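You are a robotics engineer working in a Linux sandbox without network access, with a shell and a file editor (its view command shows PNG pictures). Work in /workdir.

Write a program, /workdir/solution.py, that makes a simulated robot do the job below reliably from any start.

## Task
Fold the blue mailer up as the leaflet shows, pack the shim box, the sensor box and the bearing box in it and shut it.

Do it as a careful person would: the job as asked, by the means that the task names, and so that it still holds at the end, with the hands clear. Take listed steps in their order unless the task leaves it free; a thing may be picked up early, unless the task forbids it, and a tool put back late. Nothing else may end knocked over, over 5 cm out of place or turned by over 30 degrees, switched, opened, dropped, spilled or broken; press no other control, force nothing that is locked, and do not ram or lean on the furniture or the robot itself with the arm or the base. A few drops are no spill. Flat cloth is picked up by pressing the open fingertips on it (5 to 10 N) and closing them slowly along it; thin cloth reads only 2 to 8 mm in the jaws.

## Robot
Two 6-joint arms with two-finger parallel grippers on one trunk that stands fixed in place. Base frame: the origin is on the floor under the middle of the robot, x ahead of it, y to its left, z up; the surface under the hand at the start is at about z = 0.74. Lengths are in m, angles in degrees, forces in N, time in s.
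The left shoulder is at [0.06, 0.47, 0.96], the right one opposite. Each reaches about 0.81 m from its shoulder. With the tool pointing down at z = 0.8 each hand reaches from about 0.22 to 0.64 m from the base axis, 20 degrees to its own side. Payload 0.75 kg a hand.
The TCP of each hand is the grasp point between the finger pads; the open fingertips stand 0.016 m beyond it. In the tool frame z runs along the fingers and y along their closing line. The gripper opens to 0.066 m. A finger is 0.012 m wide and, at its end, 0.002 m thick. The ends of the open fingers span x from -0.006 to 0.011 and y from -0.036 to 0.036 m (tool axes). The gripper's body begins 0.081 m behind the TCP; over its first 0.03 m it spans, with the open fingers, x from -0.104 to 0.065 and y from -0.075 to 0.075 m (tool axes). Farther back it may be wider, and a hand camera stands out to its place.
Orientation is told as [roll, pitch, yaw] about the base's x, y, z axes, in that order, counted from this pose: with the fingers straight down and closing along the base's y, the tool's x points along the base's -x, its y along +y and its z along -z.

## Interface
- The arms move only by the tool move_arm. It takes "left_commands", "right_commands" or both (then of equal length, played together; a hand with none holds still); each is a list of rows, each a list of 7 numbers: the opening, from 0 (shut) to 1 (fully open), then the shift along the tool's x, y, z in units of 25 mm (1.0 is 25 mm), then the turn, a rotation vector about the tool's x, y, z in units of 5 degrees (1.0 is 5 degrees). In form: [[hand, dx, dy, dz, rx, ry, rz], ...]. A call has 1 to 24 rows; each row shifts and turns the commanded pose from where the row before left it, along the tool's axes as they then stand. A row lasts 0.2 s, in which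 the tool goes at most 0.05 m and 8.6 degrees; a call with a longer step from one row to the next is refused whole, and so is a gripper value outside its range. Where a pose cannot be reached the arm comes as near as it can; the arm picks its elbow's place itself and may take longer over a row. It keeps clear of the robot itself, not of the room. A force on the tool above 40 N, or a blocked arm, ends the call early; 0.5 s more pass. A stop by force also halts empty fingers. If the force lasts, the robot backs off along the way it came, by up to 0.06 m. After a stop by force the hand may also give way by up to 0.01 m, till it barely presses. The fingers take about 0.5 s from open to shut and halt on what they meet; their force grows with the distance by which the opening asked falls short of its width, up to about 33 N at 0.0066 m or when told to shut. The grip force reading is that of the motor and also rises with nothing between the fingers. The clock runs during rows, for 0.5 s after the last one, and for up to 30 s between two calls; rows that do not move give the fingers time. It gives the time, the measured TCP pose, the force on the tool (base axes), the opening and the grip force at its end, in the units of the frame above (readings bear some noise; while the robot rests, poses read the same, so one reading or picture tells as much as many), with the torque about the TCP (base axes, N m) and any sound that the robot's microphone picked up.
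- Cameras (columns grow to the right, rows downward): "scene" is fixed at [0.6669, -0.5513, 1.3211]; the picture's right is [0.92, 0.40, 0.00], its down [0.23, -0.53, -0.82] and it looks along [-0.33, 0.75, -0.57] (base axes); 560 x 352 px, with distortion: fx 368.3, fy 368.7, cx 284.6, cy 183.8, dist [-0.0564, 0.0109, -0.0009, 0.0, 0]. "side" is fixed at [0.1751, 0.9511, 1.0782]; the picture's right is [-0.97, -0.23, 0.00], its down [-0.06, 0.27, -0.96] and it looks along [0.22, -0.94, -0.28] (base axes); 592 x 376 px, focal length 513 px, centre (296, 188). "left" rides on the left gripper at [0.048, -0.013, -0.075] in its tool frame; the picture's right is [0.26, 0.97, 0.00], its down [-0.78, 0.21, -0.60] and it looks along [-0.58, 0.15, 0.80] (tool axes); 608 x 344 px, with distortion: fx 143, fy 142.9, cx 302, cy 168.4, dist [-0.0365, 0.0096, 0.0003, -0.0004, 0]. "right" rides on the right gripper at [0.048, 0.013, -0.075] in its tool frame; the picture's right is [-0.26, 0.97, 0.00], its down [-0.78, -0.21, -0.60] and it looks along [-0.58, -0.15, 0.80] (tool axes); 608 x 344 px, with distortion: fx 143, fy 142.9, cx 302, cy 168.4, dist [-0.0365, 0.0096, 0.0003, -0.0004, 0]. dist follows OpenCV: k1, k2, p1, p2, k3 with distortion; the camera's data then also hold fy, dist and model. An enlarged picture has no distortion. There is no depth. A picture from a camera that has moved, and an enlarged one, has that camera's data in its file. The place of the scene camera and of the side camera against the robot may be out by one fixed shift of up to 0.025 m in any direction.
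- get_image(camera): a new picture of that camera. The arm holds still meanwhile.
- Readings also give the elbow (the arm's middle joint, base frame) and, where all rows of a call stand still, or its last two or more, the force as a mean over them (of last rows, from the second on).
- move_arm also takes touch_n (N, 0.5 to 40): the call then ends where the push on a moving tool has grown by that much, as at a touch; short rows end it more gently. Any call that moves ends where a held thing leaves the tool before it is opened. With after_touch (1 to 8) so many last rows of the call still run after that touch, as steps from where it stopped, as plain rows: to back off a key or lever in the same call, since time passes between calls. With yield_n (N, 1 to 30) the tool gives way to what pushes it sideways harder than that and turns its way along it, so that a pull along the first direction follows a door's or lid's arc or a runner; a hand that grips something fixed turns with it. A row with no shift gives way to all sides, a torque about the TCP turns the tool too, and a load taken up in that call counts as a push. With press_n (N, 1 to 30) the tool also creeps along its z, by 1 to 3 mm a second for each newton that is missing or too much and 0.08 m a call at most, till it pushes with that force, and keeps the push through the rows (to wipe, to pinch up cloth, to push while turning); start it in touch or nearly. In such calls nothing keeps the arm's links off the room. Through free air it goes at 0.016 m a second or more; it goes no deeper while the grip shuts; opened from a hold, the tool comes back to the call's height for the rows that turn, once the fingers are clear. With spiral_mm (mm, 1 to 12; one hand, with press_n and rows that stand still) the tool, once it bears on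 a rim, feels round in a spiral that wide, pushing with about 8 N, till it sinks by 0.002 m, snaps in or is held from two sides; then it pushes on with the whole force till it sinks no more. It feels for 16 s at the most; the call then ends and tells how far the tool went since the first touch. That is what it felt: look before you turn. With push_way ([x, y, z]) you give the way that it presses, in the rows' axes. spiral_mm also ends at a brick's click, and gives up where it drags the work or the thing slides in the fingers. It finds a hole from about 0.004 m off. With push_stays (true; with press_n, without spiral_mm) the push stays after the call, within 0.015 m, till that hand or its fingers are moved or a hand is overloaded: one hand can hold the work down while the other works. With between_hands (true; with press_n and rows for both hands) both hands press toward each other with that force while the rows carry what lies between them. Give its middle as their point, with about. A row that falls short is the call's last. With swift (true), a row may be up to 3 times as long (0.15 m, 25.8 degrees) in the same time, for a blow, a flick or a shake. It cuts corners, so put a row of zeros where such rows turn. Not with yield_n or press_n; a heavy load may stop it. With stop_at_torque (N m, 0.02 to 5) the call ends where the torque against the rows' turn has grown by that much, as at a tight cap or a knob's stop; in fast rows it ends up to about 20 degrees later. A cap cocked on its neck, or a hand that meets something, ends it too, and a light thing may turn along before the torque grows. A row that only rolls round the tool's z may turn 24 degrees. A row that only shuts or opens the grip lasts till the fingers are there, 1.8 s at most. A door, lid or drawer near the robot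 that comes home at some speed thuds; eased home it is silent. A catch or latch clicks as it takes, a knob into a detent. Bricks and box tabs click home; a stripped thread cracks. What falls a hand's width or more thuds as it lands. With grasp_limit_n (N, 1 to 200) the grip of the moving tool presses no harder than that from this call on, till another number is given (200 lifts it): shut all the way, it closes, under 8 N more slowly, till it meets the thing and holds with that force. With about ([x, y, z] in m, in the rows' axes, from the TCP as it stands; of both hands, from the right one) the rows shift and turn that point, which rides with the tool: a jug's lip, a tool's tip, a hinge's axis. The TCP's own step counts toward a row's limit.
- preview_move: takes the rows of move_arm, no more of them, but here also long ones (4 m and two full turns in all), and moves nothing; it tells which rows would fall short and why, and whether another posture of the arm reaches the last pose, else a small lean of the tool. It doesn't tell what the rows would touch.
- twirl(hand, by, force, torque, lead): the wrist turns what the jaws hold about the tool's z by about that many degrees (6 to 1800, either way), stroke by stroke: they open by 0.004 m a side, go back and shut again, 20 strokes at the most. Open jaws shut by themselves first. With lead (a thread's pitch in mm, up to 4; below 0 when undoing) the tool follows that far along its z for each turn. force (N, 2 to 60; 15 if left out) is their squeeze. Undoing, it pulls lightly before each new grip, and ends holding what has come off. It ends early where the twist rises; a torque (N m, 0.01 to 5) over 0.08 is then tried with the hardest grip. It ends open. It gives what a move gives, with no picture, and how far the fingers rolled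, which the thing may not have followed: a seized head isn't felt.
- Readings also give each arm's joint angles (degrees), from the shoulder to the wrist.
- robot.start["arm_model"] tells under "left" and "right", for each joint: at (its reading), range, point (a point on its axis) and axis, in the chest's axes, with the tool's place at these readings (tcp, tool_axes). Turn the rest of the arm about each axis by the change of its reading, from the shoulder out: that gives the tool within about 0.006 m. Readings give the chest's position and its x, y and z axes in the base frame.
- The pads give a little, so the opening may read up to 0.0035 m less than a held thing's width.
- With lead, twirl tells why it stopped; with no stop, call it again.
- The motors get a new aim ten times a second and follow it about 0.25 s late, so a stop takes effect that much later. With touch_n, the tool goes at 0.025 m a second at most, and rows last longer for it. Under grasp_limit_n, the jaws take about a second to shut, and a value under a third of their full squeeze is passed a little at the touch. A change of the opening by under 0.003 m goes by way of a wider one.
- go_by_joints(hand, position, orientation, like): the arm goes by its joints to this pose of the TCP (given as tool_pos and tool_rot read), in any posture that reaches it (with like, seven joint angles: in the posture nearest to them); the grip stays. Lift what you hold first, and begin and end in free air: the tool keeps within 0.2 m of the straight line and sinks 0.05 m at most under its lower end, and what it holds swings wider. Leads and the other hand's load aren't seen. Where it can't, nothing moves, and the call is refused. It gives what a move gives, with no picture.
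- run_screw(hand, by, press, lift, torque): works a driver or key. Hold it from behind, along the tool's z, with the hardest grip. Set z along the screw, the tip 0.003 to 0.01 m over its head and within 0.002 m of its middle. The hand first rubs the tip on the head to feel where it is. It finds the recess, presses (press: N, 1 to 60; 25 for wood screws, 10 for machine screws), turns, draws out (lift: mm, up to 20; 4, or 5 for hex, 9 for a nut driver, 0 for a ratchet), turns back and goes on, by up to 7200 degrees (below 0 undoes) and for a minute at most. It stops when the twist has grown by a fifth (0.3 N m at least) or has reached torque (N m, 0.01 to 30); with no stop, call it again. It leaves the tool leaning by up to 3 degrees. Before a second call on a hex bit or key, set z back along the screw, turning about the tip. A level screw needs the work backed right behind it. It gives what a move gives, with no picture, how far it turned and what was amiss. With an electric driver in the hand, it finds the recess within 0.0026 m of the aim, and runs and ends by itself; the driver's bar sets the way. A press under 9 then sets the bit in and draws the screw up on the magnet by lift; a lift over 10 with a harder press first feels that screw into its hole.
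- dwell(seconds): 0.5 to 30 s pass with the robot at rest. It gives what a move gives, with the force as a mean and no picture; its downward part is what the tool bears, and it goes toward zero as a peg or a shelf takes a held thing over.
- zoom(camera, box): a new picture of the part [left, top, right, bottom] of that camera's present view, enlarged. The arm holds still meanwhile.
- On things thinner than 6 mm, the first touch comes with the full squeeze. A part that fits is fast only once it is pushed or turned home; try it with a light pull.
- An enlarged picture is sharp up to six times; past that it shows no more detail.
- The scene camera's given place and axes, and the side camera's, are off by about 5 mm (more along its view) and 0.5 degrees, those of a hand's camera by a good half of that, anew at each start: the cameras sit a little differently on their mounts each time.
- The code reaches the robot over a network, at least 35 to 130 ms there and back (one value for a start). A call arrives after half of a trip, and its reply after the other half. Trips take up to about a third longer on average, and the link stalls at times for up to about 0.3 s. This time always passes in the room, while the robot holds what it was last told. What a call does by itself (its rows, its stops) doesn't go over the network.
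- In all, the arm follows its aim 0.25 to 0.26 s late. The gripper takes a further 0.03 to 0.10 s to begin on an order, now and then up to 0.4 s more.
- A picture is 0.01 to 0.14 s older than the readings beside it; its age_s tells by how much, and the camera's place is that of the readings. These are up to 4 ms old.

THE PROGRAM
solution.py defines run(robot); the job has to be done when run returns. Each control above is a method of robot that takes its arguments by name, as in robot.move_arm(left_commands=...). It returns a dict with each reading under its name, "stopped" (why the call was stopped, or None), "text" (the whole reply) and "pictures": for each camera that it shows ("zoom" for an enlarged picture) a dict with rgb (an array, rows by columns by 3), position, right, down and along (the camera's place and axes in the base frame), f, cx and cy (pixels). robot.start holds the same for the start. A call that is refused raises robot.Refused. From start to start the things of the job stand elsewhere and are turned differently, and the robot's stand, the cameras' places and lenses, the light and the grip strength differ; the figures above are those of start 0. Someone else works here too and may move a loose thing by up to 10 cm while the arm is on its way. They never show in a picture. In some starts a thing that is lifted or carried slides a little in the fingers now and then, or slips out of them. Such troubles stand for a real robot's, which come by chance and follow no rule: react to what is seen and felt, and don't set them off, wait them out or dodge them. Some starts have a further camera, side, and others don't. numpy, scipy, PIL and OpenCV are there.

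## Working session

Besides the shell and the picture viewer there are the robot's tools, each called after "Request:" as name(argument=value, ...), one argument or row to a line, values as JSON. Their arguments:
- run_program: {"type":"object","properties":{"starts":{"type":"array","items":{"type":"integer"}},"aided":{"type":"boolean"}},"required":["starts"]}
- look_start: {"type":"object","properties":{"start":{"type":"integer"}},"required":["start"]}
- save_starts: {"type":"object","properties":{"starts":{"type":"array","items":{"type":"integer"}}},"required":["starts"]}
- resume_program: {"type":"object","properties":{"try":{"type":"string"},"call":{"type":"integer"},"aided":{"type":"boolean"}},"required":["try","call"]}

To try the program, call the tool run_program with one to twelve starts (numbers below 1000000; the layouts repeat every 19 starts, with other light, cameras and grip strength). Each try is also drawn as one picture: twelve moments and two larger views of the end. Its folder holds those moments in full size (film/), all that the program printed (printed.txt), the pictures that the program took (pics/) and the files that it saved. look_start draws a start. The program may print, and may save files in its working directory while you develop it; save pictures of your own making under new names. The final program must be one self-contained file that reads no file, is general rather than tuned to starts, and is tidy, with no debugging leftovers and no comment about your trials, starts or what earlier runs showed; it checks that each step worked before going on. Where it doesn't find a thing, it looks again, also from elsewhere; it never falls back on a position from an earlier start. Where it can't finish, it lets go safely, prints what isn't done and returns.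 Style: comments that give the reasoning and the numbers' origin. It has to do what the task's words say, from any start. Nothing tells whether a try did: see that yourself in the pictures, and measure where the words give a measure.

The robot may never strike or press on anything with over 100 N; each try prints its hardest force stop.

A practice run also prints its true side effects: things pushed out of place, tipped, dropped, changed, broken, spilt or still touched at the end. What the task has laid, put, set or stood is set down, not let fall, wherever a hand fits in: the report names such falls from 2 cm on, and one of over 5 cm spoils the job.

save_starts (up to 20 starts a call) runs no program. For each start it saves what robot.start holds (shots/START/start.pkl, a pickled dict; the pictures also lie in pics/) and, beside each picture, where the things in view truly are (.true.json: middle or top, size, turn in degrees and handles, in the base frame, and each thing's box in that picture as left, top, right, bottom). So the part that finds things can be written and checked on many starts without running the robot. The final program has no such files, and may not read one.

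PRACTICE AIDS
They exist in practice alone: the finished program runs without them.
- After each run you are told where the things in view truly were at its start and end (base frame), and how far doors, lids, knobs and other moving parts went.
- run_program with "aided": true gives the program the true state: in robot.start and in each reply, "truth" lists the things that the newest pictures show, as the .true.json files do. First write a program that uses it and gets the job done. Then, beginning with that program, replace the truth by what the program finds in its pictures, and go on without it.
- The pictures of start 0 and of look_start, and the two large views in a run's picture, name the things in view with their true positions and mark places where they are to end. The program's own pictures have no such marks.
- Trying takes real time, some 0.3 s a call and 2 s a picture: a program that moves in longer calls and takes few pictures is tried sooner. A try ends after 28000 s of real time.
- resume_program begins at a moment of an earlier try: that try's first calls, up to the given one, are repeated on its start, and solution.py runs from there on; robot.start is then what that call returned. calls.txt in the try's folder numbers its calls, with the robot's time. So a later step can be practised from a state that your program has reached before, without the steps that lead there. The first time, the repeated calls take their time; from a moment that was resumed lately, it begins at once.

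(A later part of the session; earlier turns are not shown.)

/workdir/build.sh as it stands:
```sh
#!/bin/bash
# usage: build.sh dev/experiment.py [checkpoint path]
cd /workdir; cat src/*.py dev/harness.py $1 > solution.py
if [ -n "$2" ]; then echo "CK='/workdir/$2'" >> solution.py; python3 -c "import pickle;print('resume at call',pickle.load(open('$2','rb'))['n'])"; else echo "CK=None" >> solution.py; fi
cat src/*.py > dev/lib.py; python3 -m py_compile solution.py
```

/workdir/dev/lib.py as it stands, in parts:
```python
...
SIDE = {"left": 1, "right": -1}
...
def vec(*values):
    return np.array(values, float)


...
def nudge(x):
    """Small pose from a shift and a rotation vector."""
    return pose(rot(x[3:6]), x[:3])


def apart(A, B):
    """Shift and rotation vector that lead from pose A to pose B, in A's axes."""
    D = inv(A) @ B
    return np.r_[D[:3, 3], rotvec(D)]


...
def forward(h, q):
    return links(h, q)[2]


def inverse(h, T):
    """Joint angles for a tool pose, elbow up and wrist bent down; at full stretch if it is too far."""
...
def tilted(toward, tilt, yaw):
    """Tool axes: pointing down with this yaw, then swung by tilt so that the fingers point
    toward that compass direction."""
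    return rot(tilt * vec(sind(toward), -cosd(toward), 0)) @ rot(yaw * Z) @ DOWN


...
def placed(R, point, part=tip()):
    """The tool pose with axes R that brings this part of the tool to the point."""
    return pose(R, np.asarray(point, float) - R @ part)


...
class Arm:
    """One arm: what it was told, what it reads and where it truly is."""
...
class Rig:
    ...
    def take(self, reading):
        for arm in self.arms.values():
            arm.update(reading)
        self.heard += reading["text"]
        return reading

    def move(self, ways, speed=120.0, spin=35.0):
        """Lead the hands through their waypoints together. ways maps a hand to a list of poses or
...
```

```bash
cd /workdir && cat src/c_blank.py src/d_rig.py dev/harness.py dev/x1.py dev/x2.py dev/show.py
```

```text
# ---------------------------------------------------------------- the flat blank

# The mailer's frame: origin on the table under the middle of its floor, x toward the lid, y to the
# left. Its left half's outline was measured in a rectified, enlarged picture.
CARD = 3.0
HALF_OUTLINE = [
    (-129.5, 10.5), (-129.5, 90), (-127, 90), (-125.5, 117), (-111.5, 142.5), (-64.5, 142.5), (-60, 138),
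    (-58, 138), (-58, 167), (-53.7, 167), (-51, 245), (51, 245), (53.7, 167), (58, 167), (58, 138), (60, 138),
    (64.5, 142.5), (111.5, 142.5), (125.5, 117), (127, 90), (129.5, 90), (129.5, 82.5), (131.5, 82.5),
    (132.7, 90), (137.6, 104), (148.8, 120), (163, 134), (178.5, 146.2), (210.5, 146.2), (232, 82.5),
    (239.3, 82.5), (239.3, 77.7), (283.5, 77.7), (292, 76), (299, 71.3), (303.8, 64), (305.5, 55.7)]
OUTLINE = np.array(HALF_OUTLINE + [(x, -y) for x, y in HALF_OUTLINE[::-1]])


def outline_samples():
    """Points every 4 mm on the outline's longer edges (not on the tabs), with outward normals."""
    rows = []
    for a, b in zip(OUTLINE, OUTLINE[1:]):
        length, t = np.linalg.norm(b - a), unit(b - a)
        for s in np.arange(3, length - 2.9, 4):
            x, y = a + s * t
            if not (abs(y) > 244 and 17 < abs(x) < 43):
                rows.append([(x, y, 0), (-t[1], t[0], 0)])
    return np.array(rows).transpose(1, 0, 2)


RIM, RIM_OUT = outline_samples()


def blueness(r, b):
    """About +0.3 on the card and -0.3 on the table top, in any of the lights."""
    return (b - r) / (b + r + 20)


def table_grid(step, x=(50, 800), y=(-620, 620), z=TABLE):
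    xs, ys = np.meshgrid(np.arange(*x, step), np.arange(*y, step))
    return np.dstack([xs, ys, np.full(xs.shape, z)])


def spot_blank(view, near=None):
    """Rough pose of the flat blank and the share of it that agrees: the outline's best match in the
    picture seen from above. Blue counts for a pose inside the outline and against it outside, table
    colour the other way round, and whatever hides the table (the dark arms) not at all."""
    step, half = 4, 85
    if near is None:
        grid, yaws = table_grid(step, (-250, 950), (-750, 750)), np.arange(-180, 180, 3.0)
    else:
        grid = table_grid(step, near[0, 3] + vec(-400, 400), near[1, 3] + vec(-400, 400))
        yaws = heading(near) + np.arange(-10, 11, 2.0)
    top = view.from_above(grid)
    blue = blueness(top[..., 0], top[..., 2])
    evidence = np.float32(blue > 0.15) - np.float32(blue < -0.15)
    best = (None, -np.inf)
    for yaw in yaws:
        inside = np.zeros((2 * half + 1,) * 2, np.uint8)
        cv2.fillPoly(inside, [np.int32(np.round(OUTLINE @ rot(yaw * Z)[:2, :2].T / step) + half)], 1)
        template = np.float32(2.0 * inside - cv2.dilate(inside, np.ones((11, 11), np.uint8)))
        _, score, _, (i, j) = cv2.minMaxLoc(cv2.matchTemplate(evidence, template, cv2.TM_CCORR))
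        if score / np.abs(template).sum() > best[1]:
            best = (on_table(*grid[j + half, i + half, :2], yaw), score / np.abs(template).sum())
    return best


def fit_blank(view, T, reaches=(16, 12, 8, 5, 3, 3), spread=(20, 3.5)):
    """The camera's pose in the flat blank's frame, starting from T, with its information matrix."""
    x = np.zeros(6)
    for reach in reaches:
        now = T @ nudge(x)
        # Where the cut edge faces the camera, its foot borders on the table; elsewhere its top does.
        points = RIM + np.outer(((now[:3, 3] - RIM) * RIM_OUT).sum(1) < 0, CARD * Z)
        px, n = view.across(points, np.cross(RIM_OUT, Z), RIM_OUT, now)
        steps = np.arange(-reach - 4, reach + 4.1, 0.5)
        r, _, b = view.sample(px[:, None] + steps[:, None] * n[:, None])
        blue, allowed = blueness(r, b), np.zeros(r.shape, bool)
        allowed[:, 8:-8] = (blue[:, :-16] > 0.1) & (blue[:, 15:-1] < -0.08) & (blue[:, 12:-4] < -0.05) \
            & (r[:, 12:-4] > 60)
        offset, ok = steepest(r, allowed, steps, reach, 15)
        ok &= view.within(px)
        if ok.sum() < 30:
            return None
        P, seen, n = points[ok], (px + offset[:, None] * n)[ok], n[ok]

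        def errors(x):
            return ((view.project(P, T @ nudge(x)) - seen) * n).sum(1)
        x, info = refine(errors, x, np.repeat(np.float64(spread), 3), max(0.5, reach / 4))
    return (T @ nudge(x), info) if np.median(np.abs(errors(x))) < 0.4 else None


# ---------------------------------------------------------------- the arms

# Fitted to where the joints come to rest: each stops short of its command by FRICTION, against
# its last movement, and the shoulder hangs lower than commanded by SAG per metre of outreach.
FRICTION = vec(0.05, 0.85, 0.45, 0.35, 0.25, 0.25)
SAG = 1.1
FULL_GAP = 66.0


class Arm:
    """One arm: what it was told, what it reads and where it truly is."""

    def __init__(self, h, reading):
        self.h = h
        self.error = np.zeros(12)       # joint offsets, shift of the arm's foot, shift of the tool
        self.mount = mount(h)
        self.update(reading)
        self.restart()

    def update(self, reading):
        roll, pitch, yaw = reading[self.h + "_tool_rot"]
        self.read = pose(rot(yaw * Z) @ rot(pitch * Y) @ rot(roll * X) @ DOWN,
                         1000 * np.array(reading[self.h + "_tool_pos"]))
        self.q = inverse(self.h, self.read)
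        self.gap = 1000 * reading[self.h + "_finger_gap"]
        self.force = np.array(reading[self.h + "_wrist_force"])

    def restart(self):
        """At the start and after a stop, the robot's command is the pose that it reads."""
        self.command, self.aim, self.aim_gap = self.read, self.T, min(self.gap, FULL_GAP)
        self.q_aim, self.drag = self.q, np.zeros(6)

    def true(self, q, error=None):
        e = self.error if error is None else error
        return pose(p=e[6:9]) @ forward(self.h, q + e[:6]) @ pose(p=e[9:])

    def joints(self, T):
        """The readings at which the tool truly has the pose T."""
        e = self.error
        return inverse(self.h, pose(p=-e[6:9]) @ T @ pose(p=-e[9:])) - e[:6]

    @property
    def T(self):
        return self.true(self.q)

    def sag(self, q):
        outreach = np.linalg.norm((links(self.h, q)[1] - shoulder(self.h))[:2])
        return -SAG * outreach / 1000 * np.eye(6)[1]

    def from_here(self):
        """Plan on from where the tool is, not from where it was meant to be; this ends any push."""
        self.aim, self.q_aim = self.T, self.q
        self.drag = np.clip((inverse(self.h, self.command) - self.q - self.sag(self.q)) / FRICTION, -1, 1)

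    def row(self, T, gap):
        """The row of move_arm that aims the tool at T, leading each joint by its friction."""
        q = self.joints(T)
        self.drag = np.clip(self.drag + (q - self.q_aim) / 0.1, -1, 1)
        step = apart(self.command, forward(self.h, q + self.sag(q) + FRICTION * self.drag))
        step /= max(1, np.linalg.norm(step[:3]) / 49, np.linalg.norm(step[3:]) / 8.5)
        self.command = self.command @ nudge(step)
        self.aim, self.q_aim, self.aim_gap = T, q, gap
        return [float(np.clip(gap / FULL_GAP, 0, 1))] + (step / vec(25, 25, 25, 5, 5, 5)).tolist()


class Rig:
    """Both arms and the cameras, in the true base frame."""

    def __init__(self, robot):
        self.robot = robot
        self.arms = {h: Arm(h, robot.start) for h in SIDE}
        self.scene_fix = np.eye(4)
        self.heard = ""

    def __getitem__(self, h):
        return self.arms[h]

    def take(self, reading):
        for arm in self.arms.values():
            arm.update(reading)
        self.heard += reading["text"]
        return reading

    def move(self, ways, speed=120.0, spin=35.0):
        """Lead the hands through their waypoints together. ways maps a hand to a list of poses or
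        (pose, gap) pairs; lists are of equal length. Speeds are per second; a row lasts 0.2 s."""
        ways = {h: [w if isinstance(w, tuple) else (w, None) for w in way] for h, way in ways.items()}
        rows = {h: [] for h in ways}
        for legs in zip(*ways.values()):
            starts = [(self[h].aim, self[h].aim_gap) for h in ways]
            steps = [apart(A, B) for (A, _), (B, _) in zip(starts, legs)]
            count = int(np.ceil(max(max(np.linalg.norm(s[:3]) / speed, np.linalg.norm(s[3:]) / spin, 0.1)
                                    for s in steps) / 0.2))
            for h, (A, gap_a), (B, gap_b) in zip(ways, starts, legs):
                for t in np.arange(1, count + 1) / count:
                    gap = gap_a if gap_b is None else gap_a + t * (gap_b - gap_a)
                    rows[h].append(self[h].row(blend(A, B, t), gap))
        for i in range(0, len(rows[h]), 24):
            reading = self.take(self.robot.move_arm(**{h + "_commands": rows[h][i:i + 24] for h in ways}))
            if reading["stopped"]:
                for h in ways:
                    self[h].restart()
                raise GiveUp("a move was stopped: %s" % reading["stopped"])

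    def settle(self, *hands, within=1.0):
        """In free air: correct what friction has left between the tools and their aims."""
        for _ in range(2):
            aims = {h: self[h].aim for h in hands if np.linalg.norm(apart(self[h].T, self[h].aim)[:3]) > within}
            if not aims:
                return
            for h in aims:
                self[h].from_here()
            self.move({h: [T, T] for h, T in aims.items()})

    def look(self, camera, box=None):
        """A picture, with the camera's pose as well as it is known."""
        if box is None:
            view = View(self.robot.get_image(camera=camera)["pictures"][camera])
        else:
            view = View(self.robot.zoom(camera=camera, box=[int(b) for b in box])["pictures"]["zoom"])
        if camera in SIDE:
            view.T = self[camera].T @ self[camera].mount
        elif camera == "scene":
            view.T = self.scene_fix @ view.T
        return view


def parked(h):
    """Beside the work, high enough to pass over anything on the table."""
    return placed(tilted(0, 0, -40 * SIDE[h]), (310, 340 * SIDE[h], 960))


def calibrate(rig, blank):
    """Each hand looks at the flat blank from several poses. One fit then gives the blank's pose and
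    the errors of both arms, so that the fingertips are known against the card to about 1 mm."""
    sights = []
    for h, s in SIDE.items():
        arm, views, qs = rig[h], [], []
        # x and y of the fingertips from the blank's middle, their height, and the tool's lean and yaw
        for x, y, z, toward, tilt, yaw in (
                (40, 150, 110, -60, 5, -30), (50, 60, 120, -10, 30, 20), (130, 60, 110, -60, 25, -30),
                (60, -20, 90, -90, 40, -80), (30, 60, 100, -150, 25, -130), (50, 170, 90, -120, 10, -170)):
            point = blank[:3, 3] + (x, s * y, z)
            point[0], point[1] = max(point[0], 320), s * max(s * point[1], y - 40)
            rig.move({h: [placed(tilted(s * toward, tilt, s * yaw), point)]}, 200, 40)
            views.append(rig.look(h))
            qs.append(arm.q)
        rig.move({h: [parked(h)]}, 200, 40)
        arm.mount = find_mount(h, views, arm.gap)
        for view, q in zip(views, qs):
            view.T = arm.true(q) @ arm.mount
            fit = fit_blank(view, inv(spot_blank(view, blank)[0]) @ view.T)
            if fit:
                # 0.5 mm and 0.1 degrees of play in the joints come on top of the picture's own error
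                spread = np.linalg.inv(fit[1]) + np.diag(np.repeat([0.5, 0.1], 3) ** 2)
                sights.append((h, q, fit[0], np.linalg.cholesky(np.linalg.inv(spread)).T))
        if sum(sight[0] == h for sight in sights) < 4:
            raise GiveUp("the %s hand's camera cannot make out the blank" % h)
    spread = np.r_[np.tile([1, 1, 1, 2, 2, 5, 2, 2, 2, 0.7, 0.7, 0.7], 2), 30, 30, 5]

    def errors(x):
        place = blank @ pose(rot(x[26] * Z), (x[24], x[25], 0))
        return np.concatenate([x / spread] + [
            weight @ apart(seen, inv(place) @ rig[h].true(q, x[:12] if h == "left" else x[12:24]) @ rig[h].mount)
            for h, q, seen, weight in sights])
    x = least_squares(errors, least_squares(errors, np.zeros(27)).x, loss="soft_l1", f_scale=1.5).x
    rig["left"].error, rig["right"].error = x[:12], x[12:24]
    for arm in rig.arms.values():
        arm.from_here()
    return blank @ pose(rot(x[26] * Z), (x[24], x[25], 0))


# ================= development only =================
import pickle, os, sys, time
np.set_printoptions(precision=1,suppress=True,linewidth=200)
class Spy:
    def __init__(s,robot,n=0):
        s.robot=robot; s.start=robot.start; s.Refused=robot.Refused; s.n=n; s.log=[]; s.last=robot.start; s.rig=None; s.tag=''
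    def __getattr__(s,name):
        f=getattr(s.robot,name)
        def call(**k):
            r=f(**k); s.n+=1
            if 'clock' in r: s.last=r
            elif 'truth' in r: s.last=dict(s.last,truth=r['truth'])
            e=dict(n=s.n,name=name,k=k,r=dict(r),tag=s.tag)
            if s.rig: e['arms']={h:dict(a.__dict__) for h,a in s.rig.arms.items()}; e['scene_fix']=s.rig.scene_fix
            s.log.append(e)
            for line in r.get('text','').split('\n'):
                if 'clock' in r and not line.startswith(('left','right','chest','clock')): say('   [%d] TEXT'%s.n,line[:300])
            return r
        return call
_out=None
def say(*a):
    global _out
    if _out is None: _out=open('out.txt','w')
    print(*a,file=_out,flush=True)
SHORT={'front wall':'F','back wall':'B','lid':'lid','tuck flap':'tuck'}
for _s in ('left','right'):
    for _k,_v in (('front ear','fe'),('back ear','be'),('outer wall','out'),('wall top','top'),('inner wall','in'),('lid wing','wing')): SHORT[_s+' '+_k]=_s[0].upper()+_v
def truth(rig,only=None):
    tr={t['name']:t for t in rig.robot.last.get('truth',[])}; o=[]
    if 'blue mailer' in tr: m=tr['blue mailer']; o.append('M(%d,%d,%d y%d t%s)'%(*(1000*np.array(m['centre'])-[0,0,741]),wrap(m['yaw']+90),m['tilt']))
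    for k,v in SHORT.items():
        t=tr.get('blue mailer '+k)
        if t and (only is None and abs(t['now'])>0.6 or only and v in only.split()): o.append('%s=%d'%(v,round(t['now'])))
    return ' '.join(o)
def snap(rig,centre,cam='scene',w=200,name=''):
    P=View(rig.robot.start0[cam]); px=P.project(np.array(centre,float)); d=at(inv(P.T),centre)[2]; r=P.f[0]*w/d
    b=np.clip([px[0]-r,px[1]-.63*r,px[0]+r,px[1]+.63*r],0,np.r_[P.size,P.size])
    t=rig.robot.tag; rig.robot.tag='snap '+name; v=rig.look(cam,b); rig.robot.tag=t; return v
def checkpoint(name,rig,**state):
    d={k:v for k,v in rig.__dict__.items() if k!='robot'}
    pickle.dump(dict(n=rig.robot.n,arms={h:a.__dict__ for h,a in rig.arms.items()},rig={k:v for k,v in d.items() if k!='arms'},state=state,start0=rig.robot.start0),open('ck_%s.pkl'%name,'wb'))
    say('CHECKPOINT',name,'call',rig.robot.n,'t=%.0f'%rig.robot.last.get('clock',0))
def begin(robot,ck=None):
    spy=Spy(robot)
    if ck is None:
        rig=Rig(spy); spy.start0={k:v for k,v in robot.start['pictures'].items()}; state={}
    else:
        c=pickle.load(open(ck,'rb')); rig=Rig.__new__(Rig); rig.__dict__.update(c['rig']); rig.robot=spy; rig.arms={}
        for h,d in c['arms'].items(): a=Arm.__new__(Arm); a.__dict__.update(d); rig.arms[h]=a
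        spy.n=c['n']; spy.start0=c['start0']; state=c['state']
    spy.rig=rig
    return rig,state
def run(robot):
    rig,state=begin(robot,CK)
    try: experiment(rig,**state)
    except Exception:
        import traceback; say(traceback.format_exc()[-1200:])
    pickle.dump(rig.robot.log,open('log.pkl','wb'))
def experiment(rig):
    rig.move({h:[parked(h)] for h in SIDE},200,40)
    v=rig.look('scene'); blank,score=spot_blank(v); say(blank[:2,3],heading(blank),score,truth(rig))
    blank=calibrate(rig,blank); say(blank[:2,3],heading(blank))
    for h in SIDE: say(h,rig[h].error,apart(mount(h),rig[h].mount))
    checkpoint('cal',rig,blank=blank)
    # stiffness: right hand presses on the floor of the blank
    h='right'; a=rig[h]; R=tilted(70,25,70); P=at(blank,(0,-40,CARD))
    rig.move({h:[(placed(R,P+20*Z),0)]}); say('free',at(a.T,tip())-P,a.force); rig.settle(h); say('settled',at(a.T,tip())-P,a.force)
    for d in ((0,0,10),(0,0,3),(0,0,0),(0,0,-3),(0,0,-6),(0,0,-10),(0,0,-15),(0,0,-20)):
        rig.move({h:[placed(R,P+d)]*3}); say(d,at(a.T,tip())-P,a.force)
    rig.move({h:[placed(R,P-12*Z)]})
    checkpoint('held',rig,blank=blank)
    # lift the left inner wall's edge
    h='left'; a=rig[h]; B=blank[:3,:3]; R=B@tilted(-90,45,0); part=tip(1,66)
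    def to(y,z): return placed(R,at(blank,(0,y,z)),part)
    def rep(t): say(t,at(inv(blank)@a.T,part),a.force,'hold',at(inv(blank)@rig['right'].T,tip()),rig['right'].force,truth(rig))
    rig.move({h:[to(258,40),to(258,12)]}); rig.settle(h); rep('above'); snap(rig,at(blank,(0,180,40)),'side')
    for y,z in ((258,2),(258,-4),(250,-4),(245,-4),(241,-4),(237,-4),(233,-2),(231,4),(229,10),(225,20),(215,30)):
        rig.move({h:[to(y,z)]*2},30); rep((y,z))
        if y in (237,225): snap(rig,at(blank,(0,230,20)),'side',80)
def experiment(rig,blank):
    B=blank[:3,:3]
    R=B@tilted(80,30,80); P=at(blank,(0,-40,CARD))
    rig.move({'right':[(placed(R,P+20*Z),0),placed(R,P+8*Z)]}); rig.settle('right'); rig.move({'right':[placed(R,P-2*Z)]},30)
    h='left'; a=rig[h]; R=B@tilted(-90,40,0); part=tip(1,66)
    def rep(t,only=None): say(t,at(inv(blank)@a.T,part),truth(rig,only))
    def to(x,y,z): return placed(R,at(blank,(x,y,z)),part)
    def arc(x,y0,r,a0,a1): return [to(x,y0+r*cosd(t)+2*sind(t),1.5+r*sind(t)-2*cosd(t)) for t in np.linspace(a0,a1,int(abs(a1-a0)/10)+2)]
    rig.move({h:[to(88,152,40),to(88,152,10)]}); rig.settle(h)
    rig.move({h:[to(88,150,3),to(88,143,2),to(88,140,4),to(88,138,10),to(88,134,16)]},20); rep('ear')
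    snap(rig,at(blank,(60,120,30)),'side',120)
    last=25
    for ang in (45,70,90,110,130,150):
        rig.move({h:arc(88,90,42,last,ang)},60); rep('ear to %d'%ang,'Lbe')
        last=max(15,ang-70); rig.move({h:arc(88,90,42,ang,last)},60); rep('  free','Lbe')
        if ang in (90,130):
            for t in (3,10): rig.take(rig.robot.dwell(seconds=t)); rep('  +%ds'%t,'Lbe')
    snap(rig,at(blank,(60,120,30)),'side',120)
    rig.move({h:[to(88,170,90),to(0,256,60),to(0,256,10)]}); rig.settle(h)
    rig.move({h:[to(0,253,3),to(0,245,2),to(0,242,4),to(0,240,10),to(0,234,20),to(0,225,30)]},20); rep('side')
    rig.move({h:[to(0,200,32),to(0,165,28)]},40); rep('side')
    snap(rig,at(blank,(0,120,30)),'side',150)
    last=25
    for ang in (60,90,110,130):
        rig.move({h:arc(0,93,62,last,ang)},60); rep('side to %d'%ang)
        last=max(15,ang-70); rig.move({h:arc(0,93,62,ang,last)},60); rep('  free')
    snap(rig,at(blank,(0,120,30)),'side',150)
    for t in (10,30): rig.take(rig.robot.dwell(seconds=t)); rep('  +%ds'%t)
import sys,glob,pickle,cv2,numpy as np,os
# show.py [run dir] [cols] [width] [first] [last] : montage of the snaps of a run
d=sys.argv[1] if len(sys.argv)>1 and sys.argv[1]!='-' else sorted(glob.glob('runs/*'))[-1]
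cols=int(sys.argv[2]) if len(sys.argv)>2 else 3; W=int(sys.argv[3]) if len(sys.argv)>3 else 520
L=pickle.load(open(d+'/log.pkl','rb')); ims=[]
for e in L:
    if e['tag'].startswith('snap') and e['r'].get('pictures'):
        im=list(e['r']['pictures'].values())[0]['rgb'][...,::-1]
        im=cv2.resize(((im/255.)**.75*255).astype(np.uint8),(W,int(W*.63)),interpolation=cv2.INTER_AREA)
        cv2.putText(im,'%d %s'%(e['n'],e['tag'][5:]),(4,18),0,.55,(0,0,0),3); cv2.putText(im,'%d %s'%(e['n'],e['tag'][5:]),(4,18),0,.55,(0,255,255),1); ims.append(im)
if len(sys.argv)>4: ims=ims[int(sys.argv[4]):int(sys.argv[5]) if len(sys.argv)>5 else None]
if os.path.exists('v/a.png'): os.remove('v/a.png')
n=len(ims)
while len(ims)%cols: ims.append(ims[0]*0)
if n: cv2.imwrite('v/a.png',np.vstack([np.hstack(ims[i:i+cols]) for i in range(0,len(ims),cols)]))
print(d,n,'snaps')
```

View /workdir/start0/pics/000_scene.png

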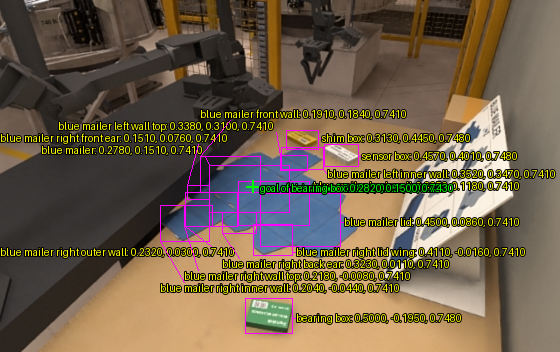

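```bash
cd /workdir && ls v runs/007_start3 runs/007_start3/film | head -80; cat runs/007_start3/out.txt; cat shots/0/pics/000_scene.true.json | head -c 5000
```

```text
runs/007_start3:
calls.txt
ck_cal.pkl
ck_held.pkl
film
film.png
log.pkl
out.txt
pics
printed.txt
solution.py

runs/007_start3/film:
00_0s.png
01_2s.png
02_8s.png
03_20s.png
04_26s.png
05_34s.png
06_40s.png
07_46s.png
08_51s.png
09_62s.png
10_68s.png
11_68s.png

v:
a.png
b.png
pnp.pkl
scenes.png
[298.  58.] -14.999999999999998 0.85169756 M(298,39,0 y-14 t0)
[295.  40.] -13.737757442977053
left [-0.9 -0.1 -0.   1.9  1.9 -2.   0.3  1.6 -0.  -0.2 -0.2  0.1] [ 1.2  1.8 -5.3  0.   0.1 -0.2]
right [ 0.3  0.  -0.1  0.7 -0.4  5.9 -0.2 -1.5 -0.2 -0.4  0.5  0. ] [-0.5  0.5  3.7 -0.   0.   0.2]
CHECKPOINT cal call 28 t=34
free [ 0.9 -1.  24. ] [-3.2 -6.8  2.9]
settled [-0.   0.2 22.3] [-3.1 -6.1  3.2]
(0, 0, 10) [-0.3  0.5 12.8] [-3.6 -6.9  2.5]
(0, 0, 3) [-0.1  0.7  5.7] [-3.6 -6.1  2.5]
(0, 0, 0) [-0.1  0.7  2.6] [-3.4 -6.   3.3]
(0, 0, -3) [0.9 2.5 2.3] [-4.3 -8.   7.2]
(0, 0, -6) [1.6 3.6 2.2] [-4.6 -7.4  9.4]
(0, 0, -10) [2.7 5.8 2. ] [-5.2 -9.9 16.1]
(0, 0, -15) [4.6 9.4 2. ] [ -5.2 -11.   22.1]
(0, 0, -20) [ 5.7 11.9  2.2] [ -6.3 -13.1  24.3]
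CHECKPOINT held call 40 t=51
above [  0.8 258.2  12.1] [-4.3  0.2  2.5] hold [  1.8 -31.7   5.3] [3.1 5.3 1.6] M(302,46,0 y-14 t0)
(258, 2) [  2.7 257.5   3.4] [-4.2  1.1  4. ] hold [  1.7 -31.9   5.3] [2.2 5.2 0.9] M(302,46,0 y-14 t0)
(258, -4) [  2.9 258.1   1.3] [-9.8  6.3 17.8] hold [  1.9 -32.2   5. ] [3.3 5.2 1. ] M(301,46,0 y-14 t0)
(250, -4) [  3.2 257.8   1.1] [-2.7 10.4 17. ] hold [  1.9 -32.3   5. ] [2.4 3.7 1.5] M(301,46,0 y-14 t0)
(245, -4) [  3.3 257.4   1.4] [-2.7 13.9 18.3] hold [  1.9 -32.4   4.9] [1.8 4.3 0.8] M(301,46,0 y-14 t0)
(241, -4) [  3.4 257.1   1.5] [-3.7 15.4 18.4] hold [  1.9 -32.5   4.9] [2.4 4.  1.8] M(301,46,0 y-14 t0)
(237, -4) [  4.6 256.1   1.7] [-5.1 15.3 17.6] hold [  1.8 -32.7   5. ] [1.8 4.2 1.6] M(301,46,0 y-14 t0)
(233, -2) [  5.6 248.6   2.3] [-0.5 11.   1.8] hold [  1.7 -33.4   5.1] [1.6 1.  4.3] M(301,43,0 y-14 t0)
(231, 4) [  4.8 246.8   5.1] [ 5.2  5.9 -7. ] hold [  1.8 -34.1   5.3] [0.2 0.7 4.6] M(301,42,0 y-14 t0)
(229, 10) [  5.5 243.6  11. ] [ 4.9  6.7 -5.6] hold [  2.  -34.3   5.3] [ 1.2 -0.6  5.1] M(301,39,0 y-14 t0) Ltop=3 Lin=3
(225, 20) [  6.4 238.8  21.4] [ 6.2  5.  -5.7] hold [  2.4 -34.7   5.3] [1.5 0.1 4. ] M(300,36,0 y-14 t0) Ltop=7 Lin=8
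(215, 30) [  5.  226.   32.1] [ 7.2  1.6 -5.3] hold [  2.5 -34.9   5.3] [ 1.2  1.5 -0.1] M(298,26,0 y-14 t0) Lout=2 Ltop=10 Lin=10
{"time_s": 0.0, "things": [{"name": "blue mailer", "centre": [0.278, 0.151, 0.741], "size": [0.186, 0.113, 0.003], "yaw": -111.0, "tilt": 0, "foot_top_z": [0.74, 0.743], "box": [209, 165, 289, 212]}, {"name": "shim box", "centre": [0.313, 0.445, 0.748], "size": [0.09, 0.052, 0.016], "yaw": -25.0, "tilt": 0, "foot_top_z": [0.74, 0.756], "box": [286, 130, 318, 149]}, {"name": "blue mailer inside", "top": [0.282, 0.15, 0.743], "size": [0.142, 0.086], "yaw": -111.0}, {"name": "sensor box", "centre": [0.457, 0.401, 0.748], "size": [0.1, 0.046, 0.017], "yaw": 153.0, "tilt": 0, "foot_top_z": [0.74, 0.757], "box": [324, 144, 358, 166]}, {"name": "bearing box", "centre": [0.5, -0.195, 0.748], "size": [0.075, 0.05, 0.016], "yaw": -167.0, "tilt": 0, "foot_top_z": [0.74, 0.756], "box": [245, 298, 292, 333]}, {"name": "blue mailer right outer wall", "centre": [0.232, 0.03, 0.741], "moves": "turns", "axis": [-0.93, 0.36, 0.0], "pivot": [0.245, 0.064, 0.741], "now": -0.0, "shut_open": [90.0, 0.0], "box": [185, 192, 237, 226]}, {"name": "blue mailer right back ear", "centre": [0.323, 0.011, 0.741], "handles": [[0.312, -0.006, 0.741]], "moves": "turns", "axis": [-0.93, 0.36, 0.0], "pivot": [0.334, 0.034, 0.741], "now": 0.0, "shut_open": [90.0, 0.0], "box": [222, 212, 256, 233]}, {"name": "blue mailer right wall top", "centre": [0.218, -0.008, 0.741], "moves": "turns", "axis": [-0.93, 0.36, 0.0], "pivot": [0.219, -0.004, 0.741], "now": 0.0, "shut_open": [90.0, 0.0], "box": [184, 205, 212, 226]}, {"name": "blue mailer back wall", "centre": [0.365, 0.118, 0.741], "moves": "turns", "axis": [-0.36, -0.93, 0.0], "pivot": [0.331, 0.131, 0.741], "now": -0.0, "shut_open":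 [90.0, 0.0], "box": [238, 181, 309, 225]}, {"name": "blue mailer right inner wall", "centre": [0.204, -0.044, 0.741], "handles": [[0.194, -0.071, 0.741]], "moves": "turns", "axis": [-0.93, 0.36, 0.0], "pivot": [0.217, -0.011, 0.741], "now": 0.0, "shut_open": [90.0, 0.0], "box": [160, 205, 209, 241]}, {"name": "blue mailer right front ear", "centre": [0.151, 0.076, 0.741], "handles": [[0.148, 0.057, 0.741]], "moves": "turns", "axis": [-0.93, 0.36, 0.0], "pivot": [0.158, 0.1, 0.741], "now": -0.0, "shut_open": [90.0, 0.0], "box": [187, 185, 209, 199]}, {"name": "blue mailer left inner wall", "centre": [0.352, 0.347, 0.741], "handles": [[0.362, 0.373, 0.741]], "moves": "turns", "axis": [0.93, -0.36, 0.0], "pivot": [0.34, 0.313, 0.741], "now": 0.0, "shut_open": [90.0, 0.0], "box": [281, 147, 323, 169]}, {"name": "blue mailer right lid wing", "centre": [0.411, -0.016, 0.741], "handles": [[0.411, -0.047, 0.741]], "moves": "turns", "axis": [-0.93, 0.36, 0.0], "pivot": [0.42, 0.009, 0.741], "now": 0.0, "shut_open": [90.0, 0.0], "box": [253, 224, 292, 255]}, {"name": "blue mailer left wall top", "centre": [0.338, 0.31, 0.741], "moves": "turns", "axis": [0.93, -0.36, 0.0], "pivot": [0.337, 0.307, 0.741], "now": 0.0, "shut_open": [90.0, 0.0], "box": [280, 155, 307, 170]}, {"name": "blue mailer front wall", "centre": [0.191, 0.184, 0.741], "moves": "turns", "axis": [0.36, 0.93, 0.0], "pivot": [0.225, 0.171, 0.741], "now": -0.0, "shut_open": [90.0, 0.0], "box": [200, 156, 260, 192]}, {"name": "blue mailer lid", "centre": [0.45, 0.086, 0.741], "moves": "turns", "axis": [-0.36, -0.93, 0.0], "pivot": [0.399, 0.105, 0.741], "now": -0.0, "shut_open": [90.0, 0.0], "box": [260, 193, 340, 246]}]}
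```

```bash
cd /workdir && for d in runs/002_start1 runs/003_start0 runs/004_start3; do echo $d; ls $d $d/pics | tr '\n' ' '; echo; done; cat runs/003_start0/calls.txt | head -40
```

```text
runs/002_start1
runs/002_start1: calls.txt film film.png pics printed.txt solution.py  runs/002_start1/pics: 000_left.json 000_left.png 000_right.json 000_right.png 000_scene.json 000_scene.png 000_side.json 000_side.png 001_zoom.json 001_zoom.png 002_zoom.json 002_zoom.png 003_zoom.json 003_zoom.png 004_zoom.json 004_zoom.png 005_zoom.json 005_zoom.png 006_zoom.json 006_zoom.png 007_zoom.json 007_zoom.png 008_zoom.json 008_zoom.png 009_left.json 009_left.png 
runs/003_start0
runs/003_start0: calls.txt film film.png pics printed.txt solution.py  runs/003_start0/pics: 000_left.json 000_left.png 000_right.json 000_right.png 000_scene.json 000_scene.png 000_side.json 000_side.png 038_zoom.json 038_zoom.png 040_zoom.json 040_zoom.png 043_zoom.json 043_zoom.png 044_left.json 044_left.png 
runs/004_start3
runs/004_start3: calls.txt film film.png log.pkl pics printed.txt solution.py  runs/004_start3/pics: 000_left.json 000_left.png 000_right.json 000_right.png 000_scene.json 000_scene.png 000_side.json 000_side.png 002_scene.json 002_scene.png 003_zoom.json 003_zoom.png 004_zoom.json 004_zoom.png 005_zoom.json 005_zoom.png 006_zoom.json 006_zoom.png 007_zoom.json 007_zoom.png 008_zoom.json 008_zoom.png 010_left.json 010_left.png 012_left.json 012_left.png 015_left.json 015_left.png 017_left.json 017_left.png 019_left.json 019_left.png 022_left.json 022_left.png 024_left.json 024_left.png 026_left.json 026_left.png 029_left.json 029_left.png 031_left.json 031_left.png 034_left.json 034_left.png 036_left.json 036_left.png 038_left.json 038_left.png 041_left.json 041_left.png 043_left.json 043_left.png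 045_left.json 045_left.png 048_left.json 048_left.png 050_left.json 050_left.png 053_left.json 053_left.png 055_left.json 055_left.png 058_left.json 058_left.png 060_left.json 060_left.png 064_right.json 064_right.png 067_right.json 067_right.png 069_right.json 069_right.png 071_right.json 071_right.png 074_right.json 074_right.png 076_right.json 076_right.png 078_right.json 078_right.png 081_right.json 081_right.png 083_right.json 083_right.png 086_right.json 086_right.png 088_right.json 088_right.png 090_right.json 090_right.png 093_right.json 093_right.png 095_right.json 095_right.png 097_right.json 097_right.png 100_right.json 100_right.png 102_right.json 102_right.png 104_right.json 104_right.png 107_right.json 107_right.png 109_right.json 109_right.png 111_right.json 111_right.png 114_right.json 114_right.png 
1 1.0 s move_arm
2 1.9 s move_arm
3 2.9 s move_arm
4 3.6 s move_arm
5 4.4 s move_arm
6 5.2 s move_arm
7 5.9 s move_arm
8 6.7 s move_arm
9 7.4 s move_arm
10 8.2 s move_arm
11 8.9 s move_arm
12 9.7 s move_arm
13 10.4 s move_arm
14 11.2 s move_arm
15 12.0 s move_arm
16 12.7 s move_arm
17 13.5 s move_arm
18 14.2 s move_arm
19 15.0 s move_arm
20 15.8 s move_arm
21 16.5 s move_arm
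22 17.3 s move_arm
23 18.0 s move_arm
24 18.8 s move_arm
25 19.6 s move_arm
26 20.3 s move_arm
27 21.1 s move_arm
28 21.8 s move_arm
29 22.6 s move_arm
30 27.9 s move_arm
31 30.5 s dwell
32 30.5 s preview_move
33 30.6 s zoom
34 32.0 s move_arm
35 32.1 s zoom
36 33.9 s move_arm
37 33.9 s zoom
38 34.0 s get_image
39 35.0 s dwell
```

View /workdir/v/scenes.png

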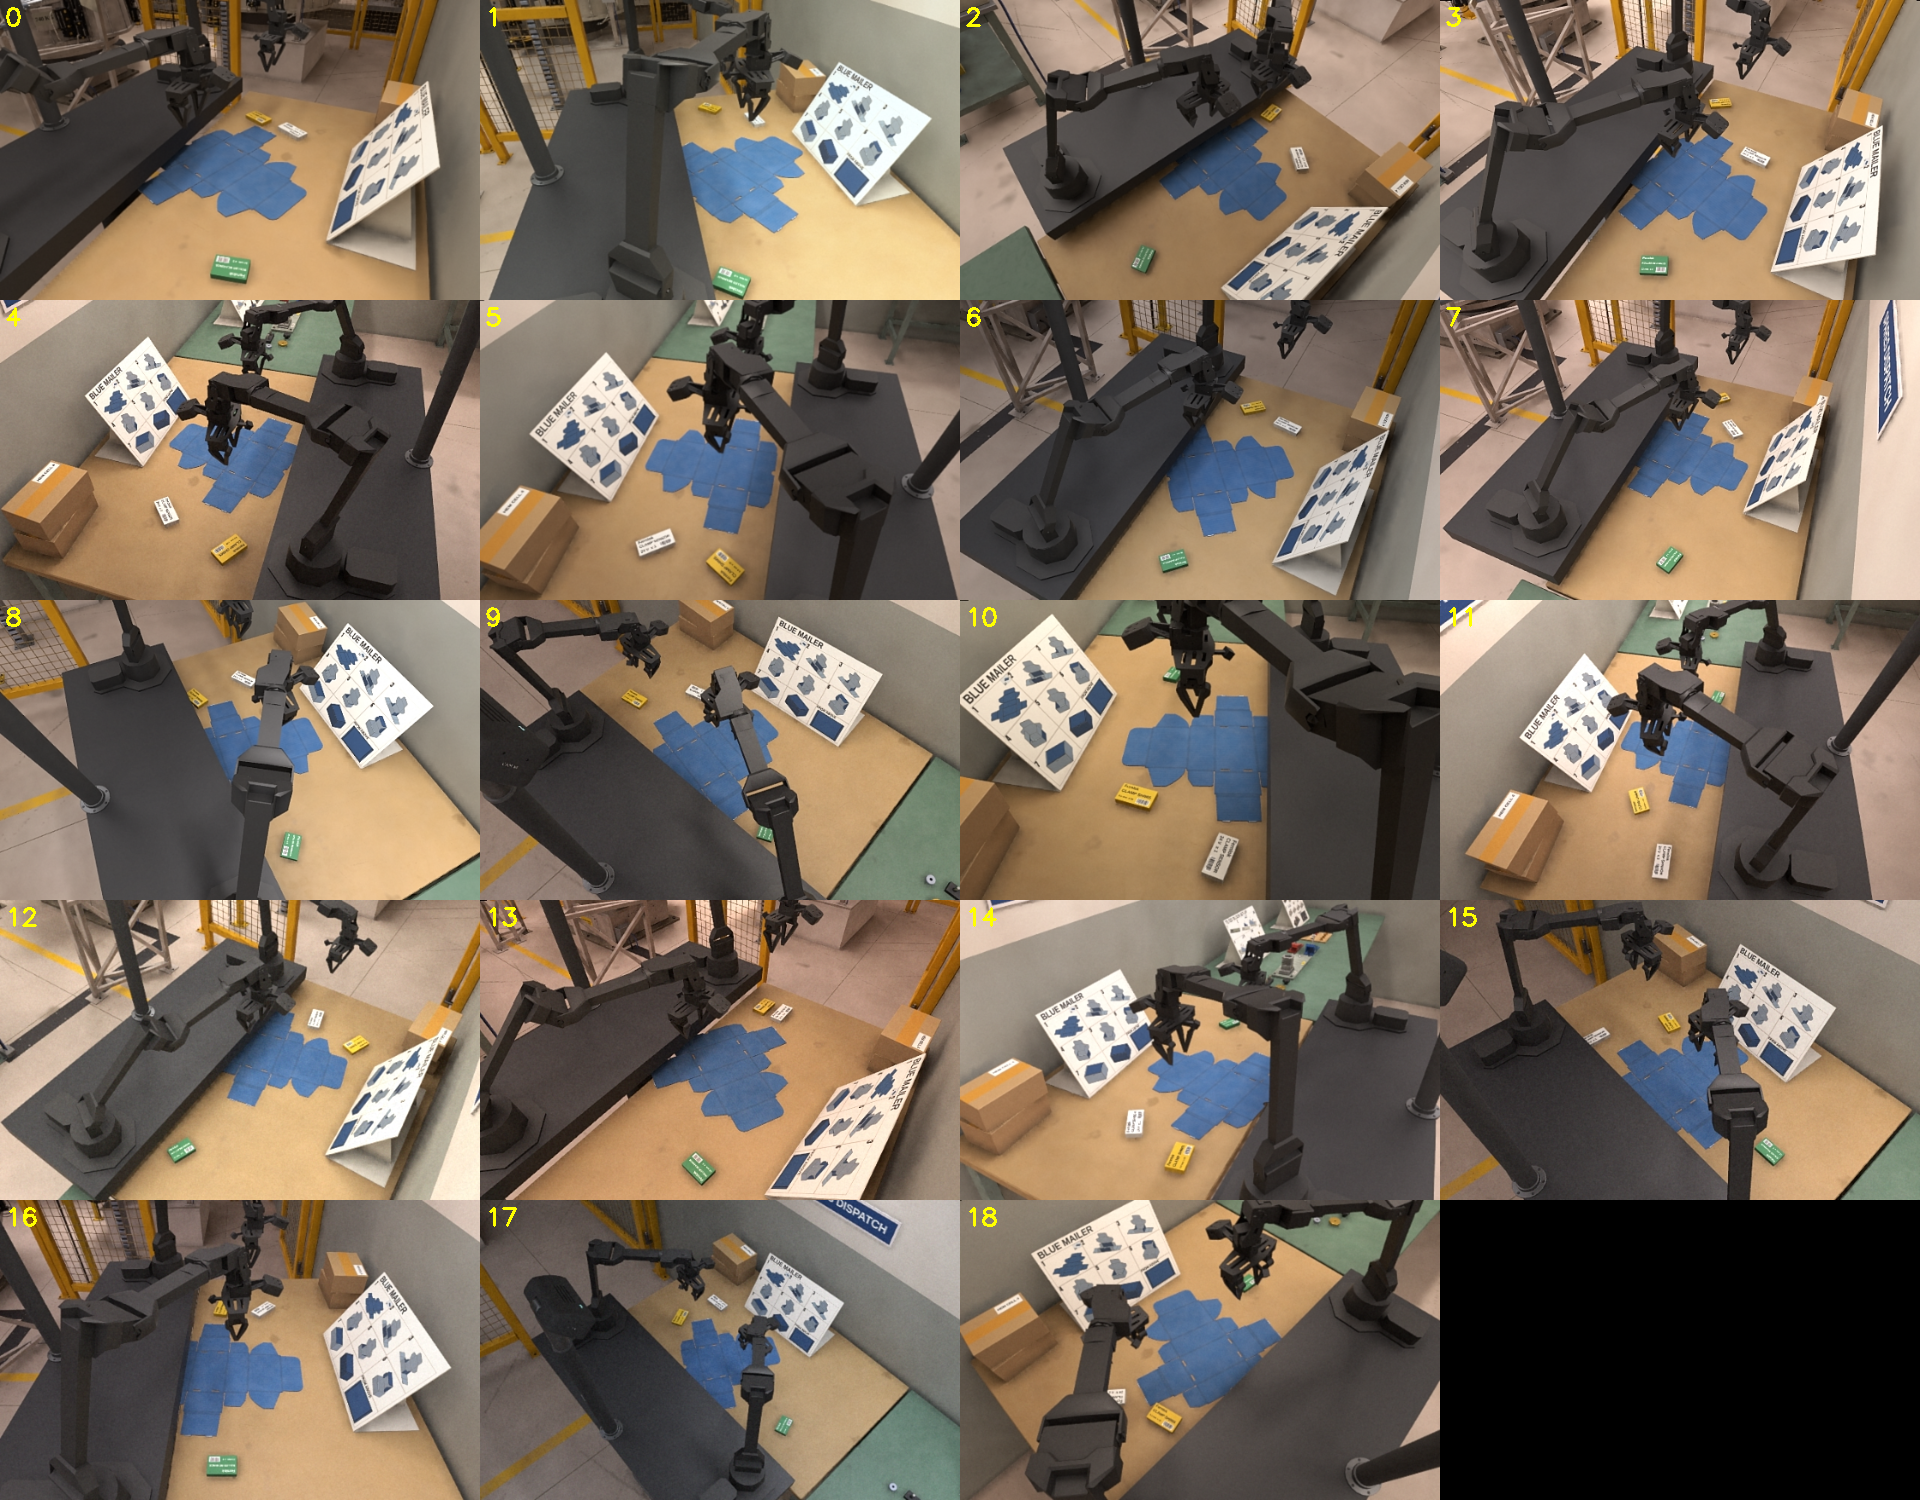

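```bash
cd /workdir && cat > dev/x3.py <<'EOF'
def experiment(rig):
    def raw(qs,n=1,tag=''):
        rows={}
        for h in SIDE:
            a=rig[h]; q0=inverse(h,a.command); rows[h]=[]
            for t in np.arange(1,n+1)/n:
                step=apart(a.command,forward(h,q0+t*(qs[h]-q0))); a.command=a.command@nudge(step)
                rows[h].append([1.0]+(step/vec(25,25,25,5,5,5)).tolist())
        rig.robot.tag=tag; rig.take(rig.robot.move_arm(left_commands=rows['left'],right_commands=rows['right']))
    for k,(x,y,z,toward,tilt,yaw) in enumerate(((330,330,860,0,0,-40),(380,120,840,-80,40,0),(480,200,860,-20,25,-100))):
        rig.move({h:[placed(tilted(s*toward,tilt,s*yaw),(x,s*y,z))] for h,s in SIDE.items()},200,40)
        q={h:inverse(h,rig[h].command) for h in SIDE}
        pat=vec(1,1,-1,1,1,1)
        def go(d,n,tag): raw({h:q[h]+d*pat for h in SIDE},n,'%d %s %.1f'%(k,tag,d))
        go(-3,4,'pre'); go(0,4,'up')
        for t in (0.5,3): rig.robot.tag='%d dwell %.1f'%(k,t); rig.take(rig.robot.dwell(seconds=t))
        for d in (0.5,1,0.6,0.2,-0.2,-0.6,-1,-1.5,-2,-3): go(d,1,'step')
        for t in (0.5,8): rig.robot.tag='%d dwell %.1f'%(k,t); rig.take(rig.robot.dwell(seconds=t))
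EOF
./build.sh dev/x3.py
cat > dev/an3.py <<'EOF'
import sys,pickle; sys.path.insert(0,'dev'); from lib import *
np.set_printoptions(precision=2,suppress=True,linewidth=220,formatter={'float':lambda v:'%5.2f'%v})
L=pickle.load(open(sys.argv[1]+'/log.pkl','rb'))
for e in L:
    if not e['tag'] or e['tag'][0] not in sys.argv[2]: continue
    o=[]
    for h in SIDE:
        a=Arm(h,e['r']); o.append(inverse(h,e['arms'][h]['command'])-a.q)
    print('%-13s'%e['tag'],*o)
EOF
```

```text
(no output)
```

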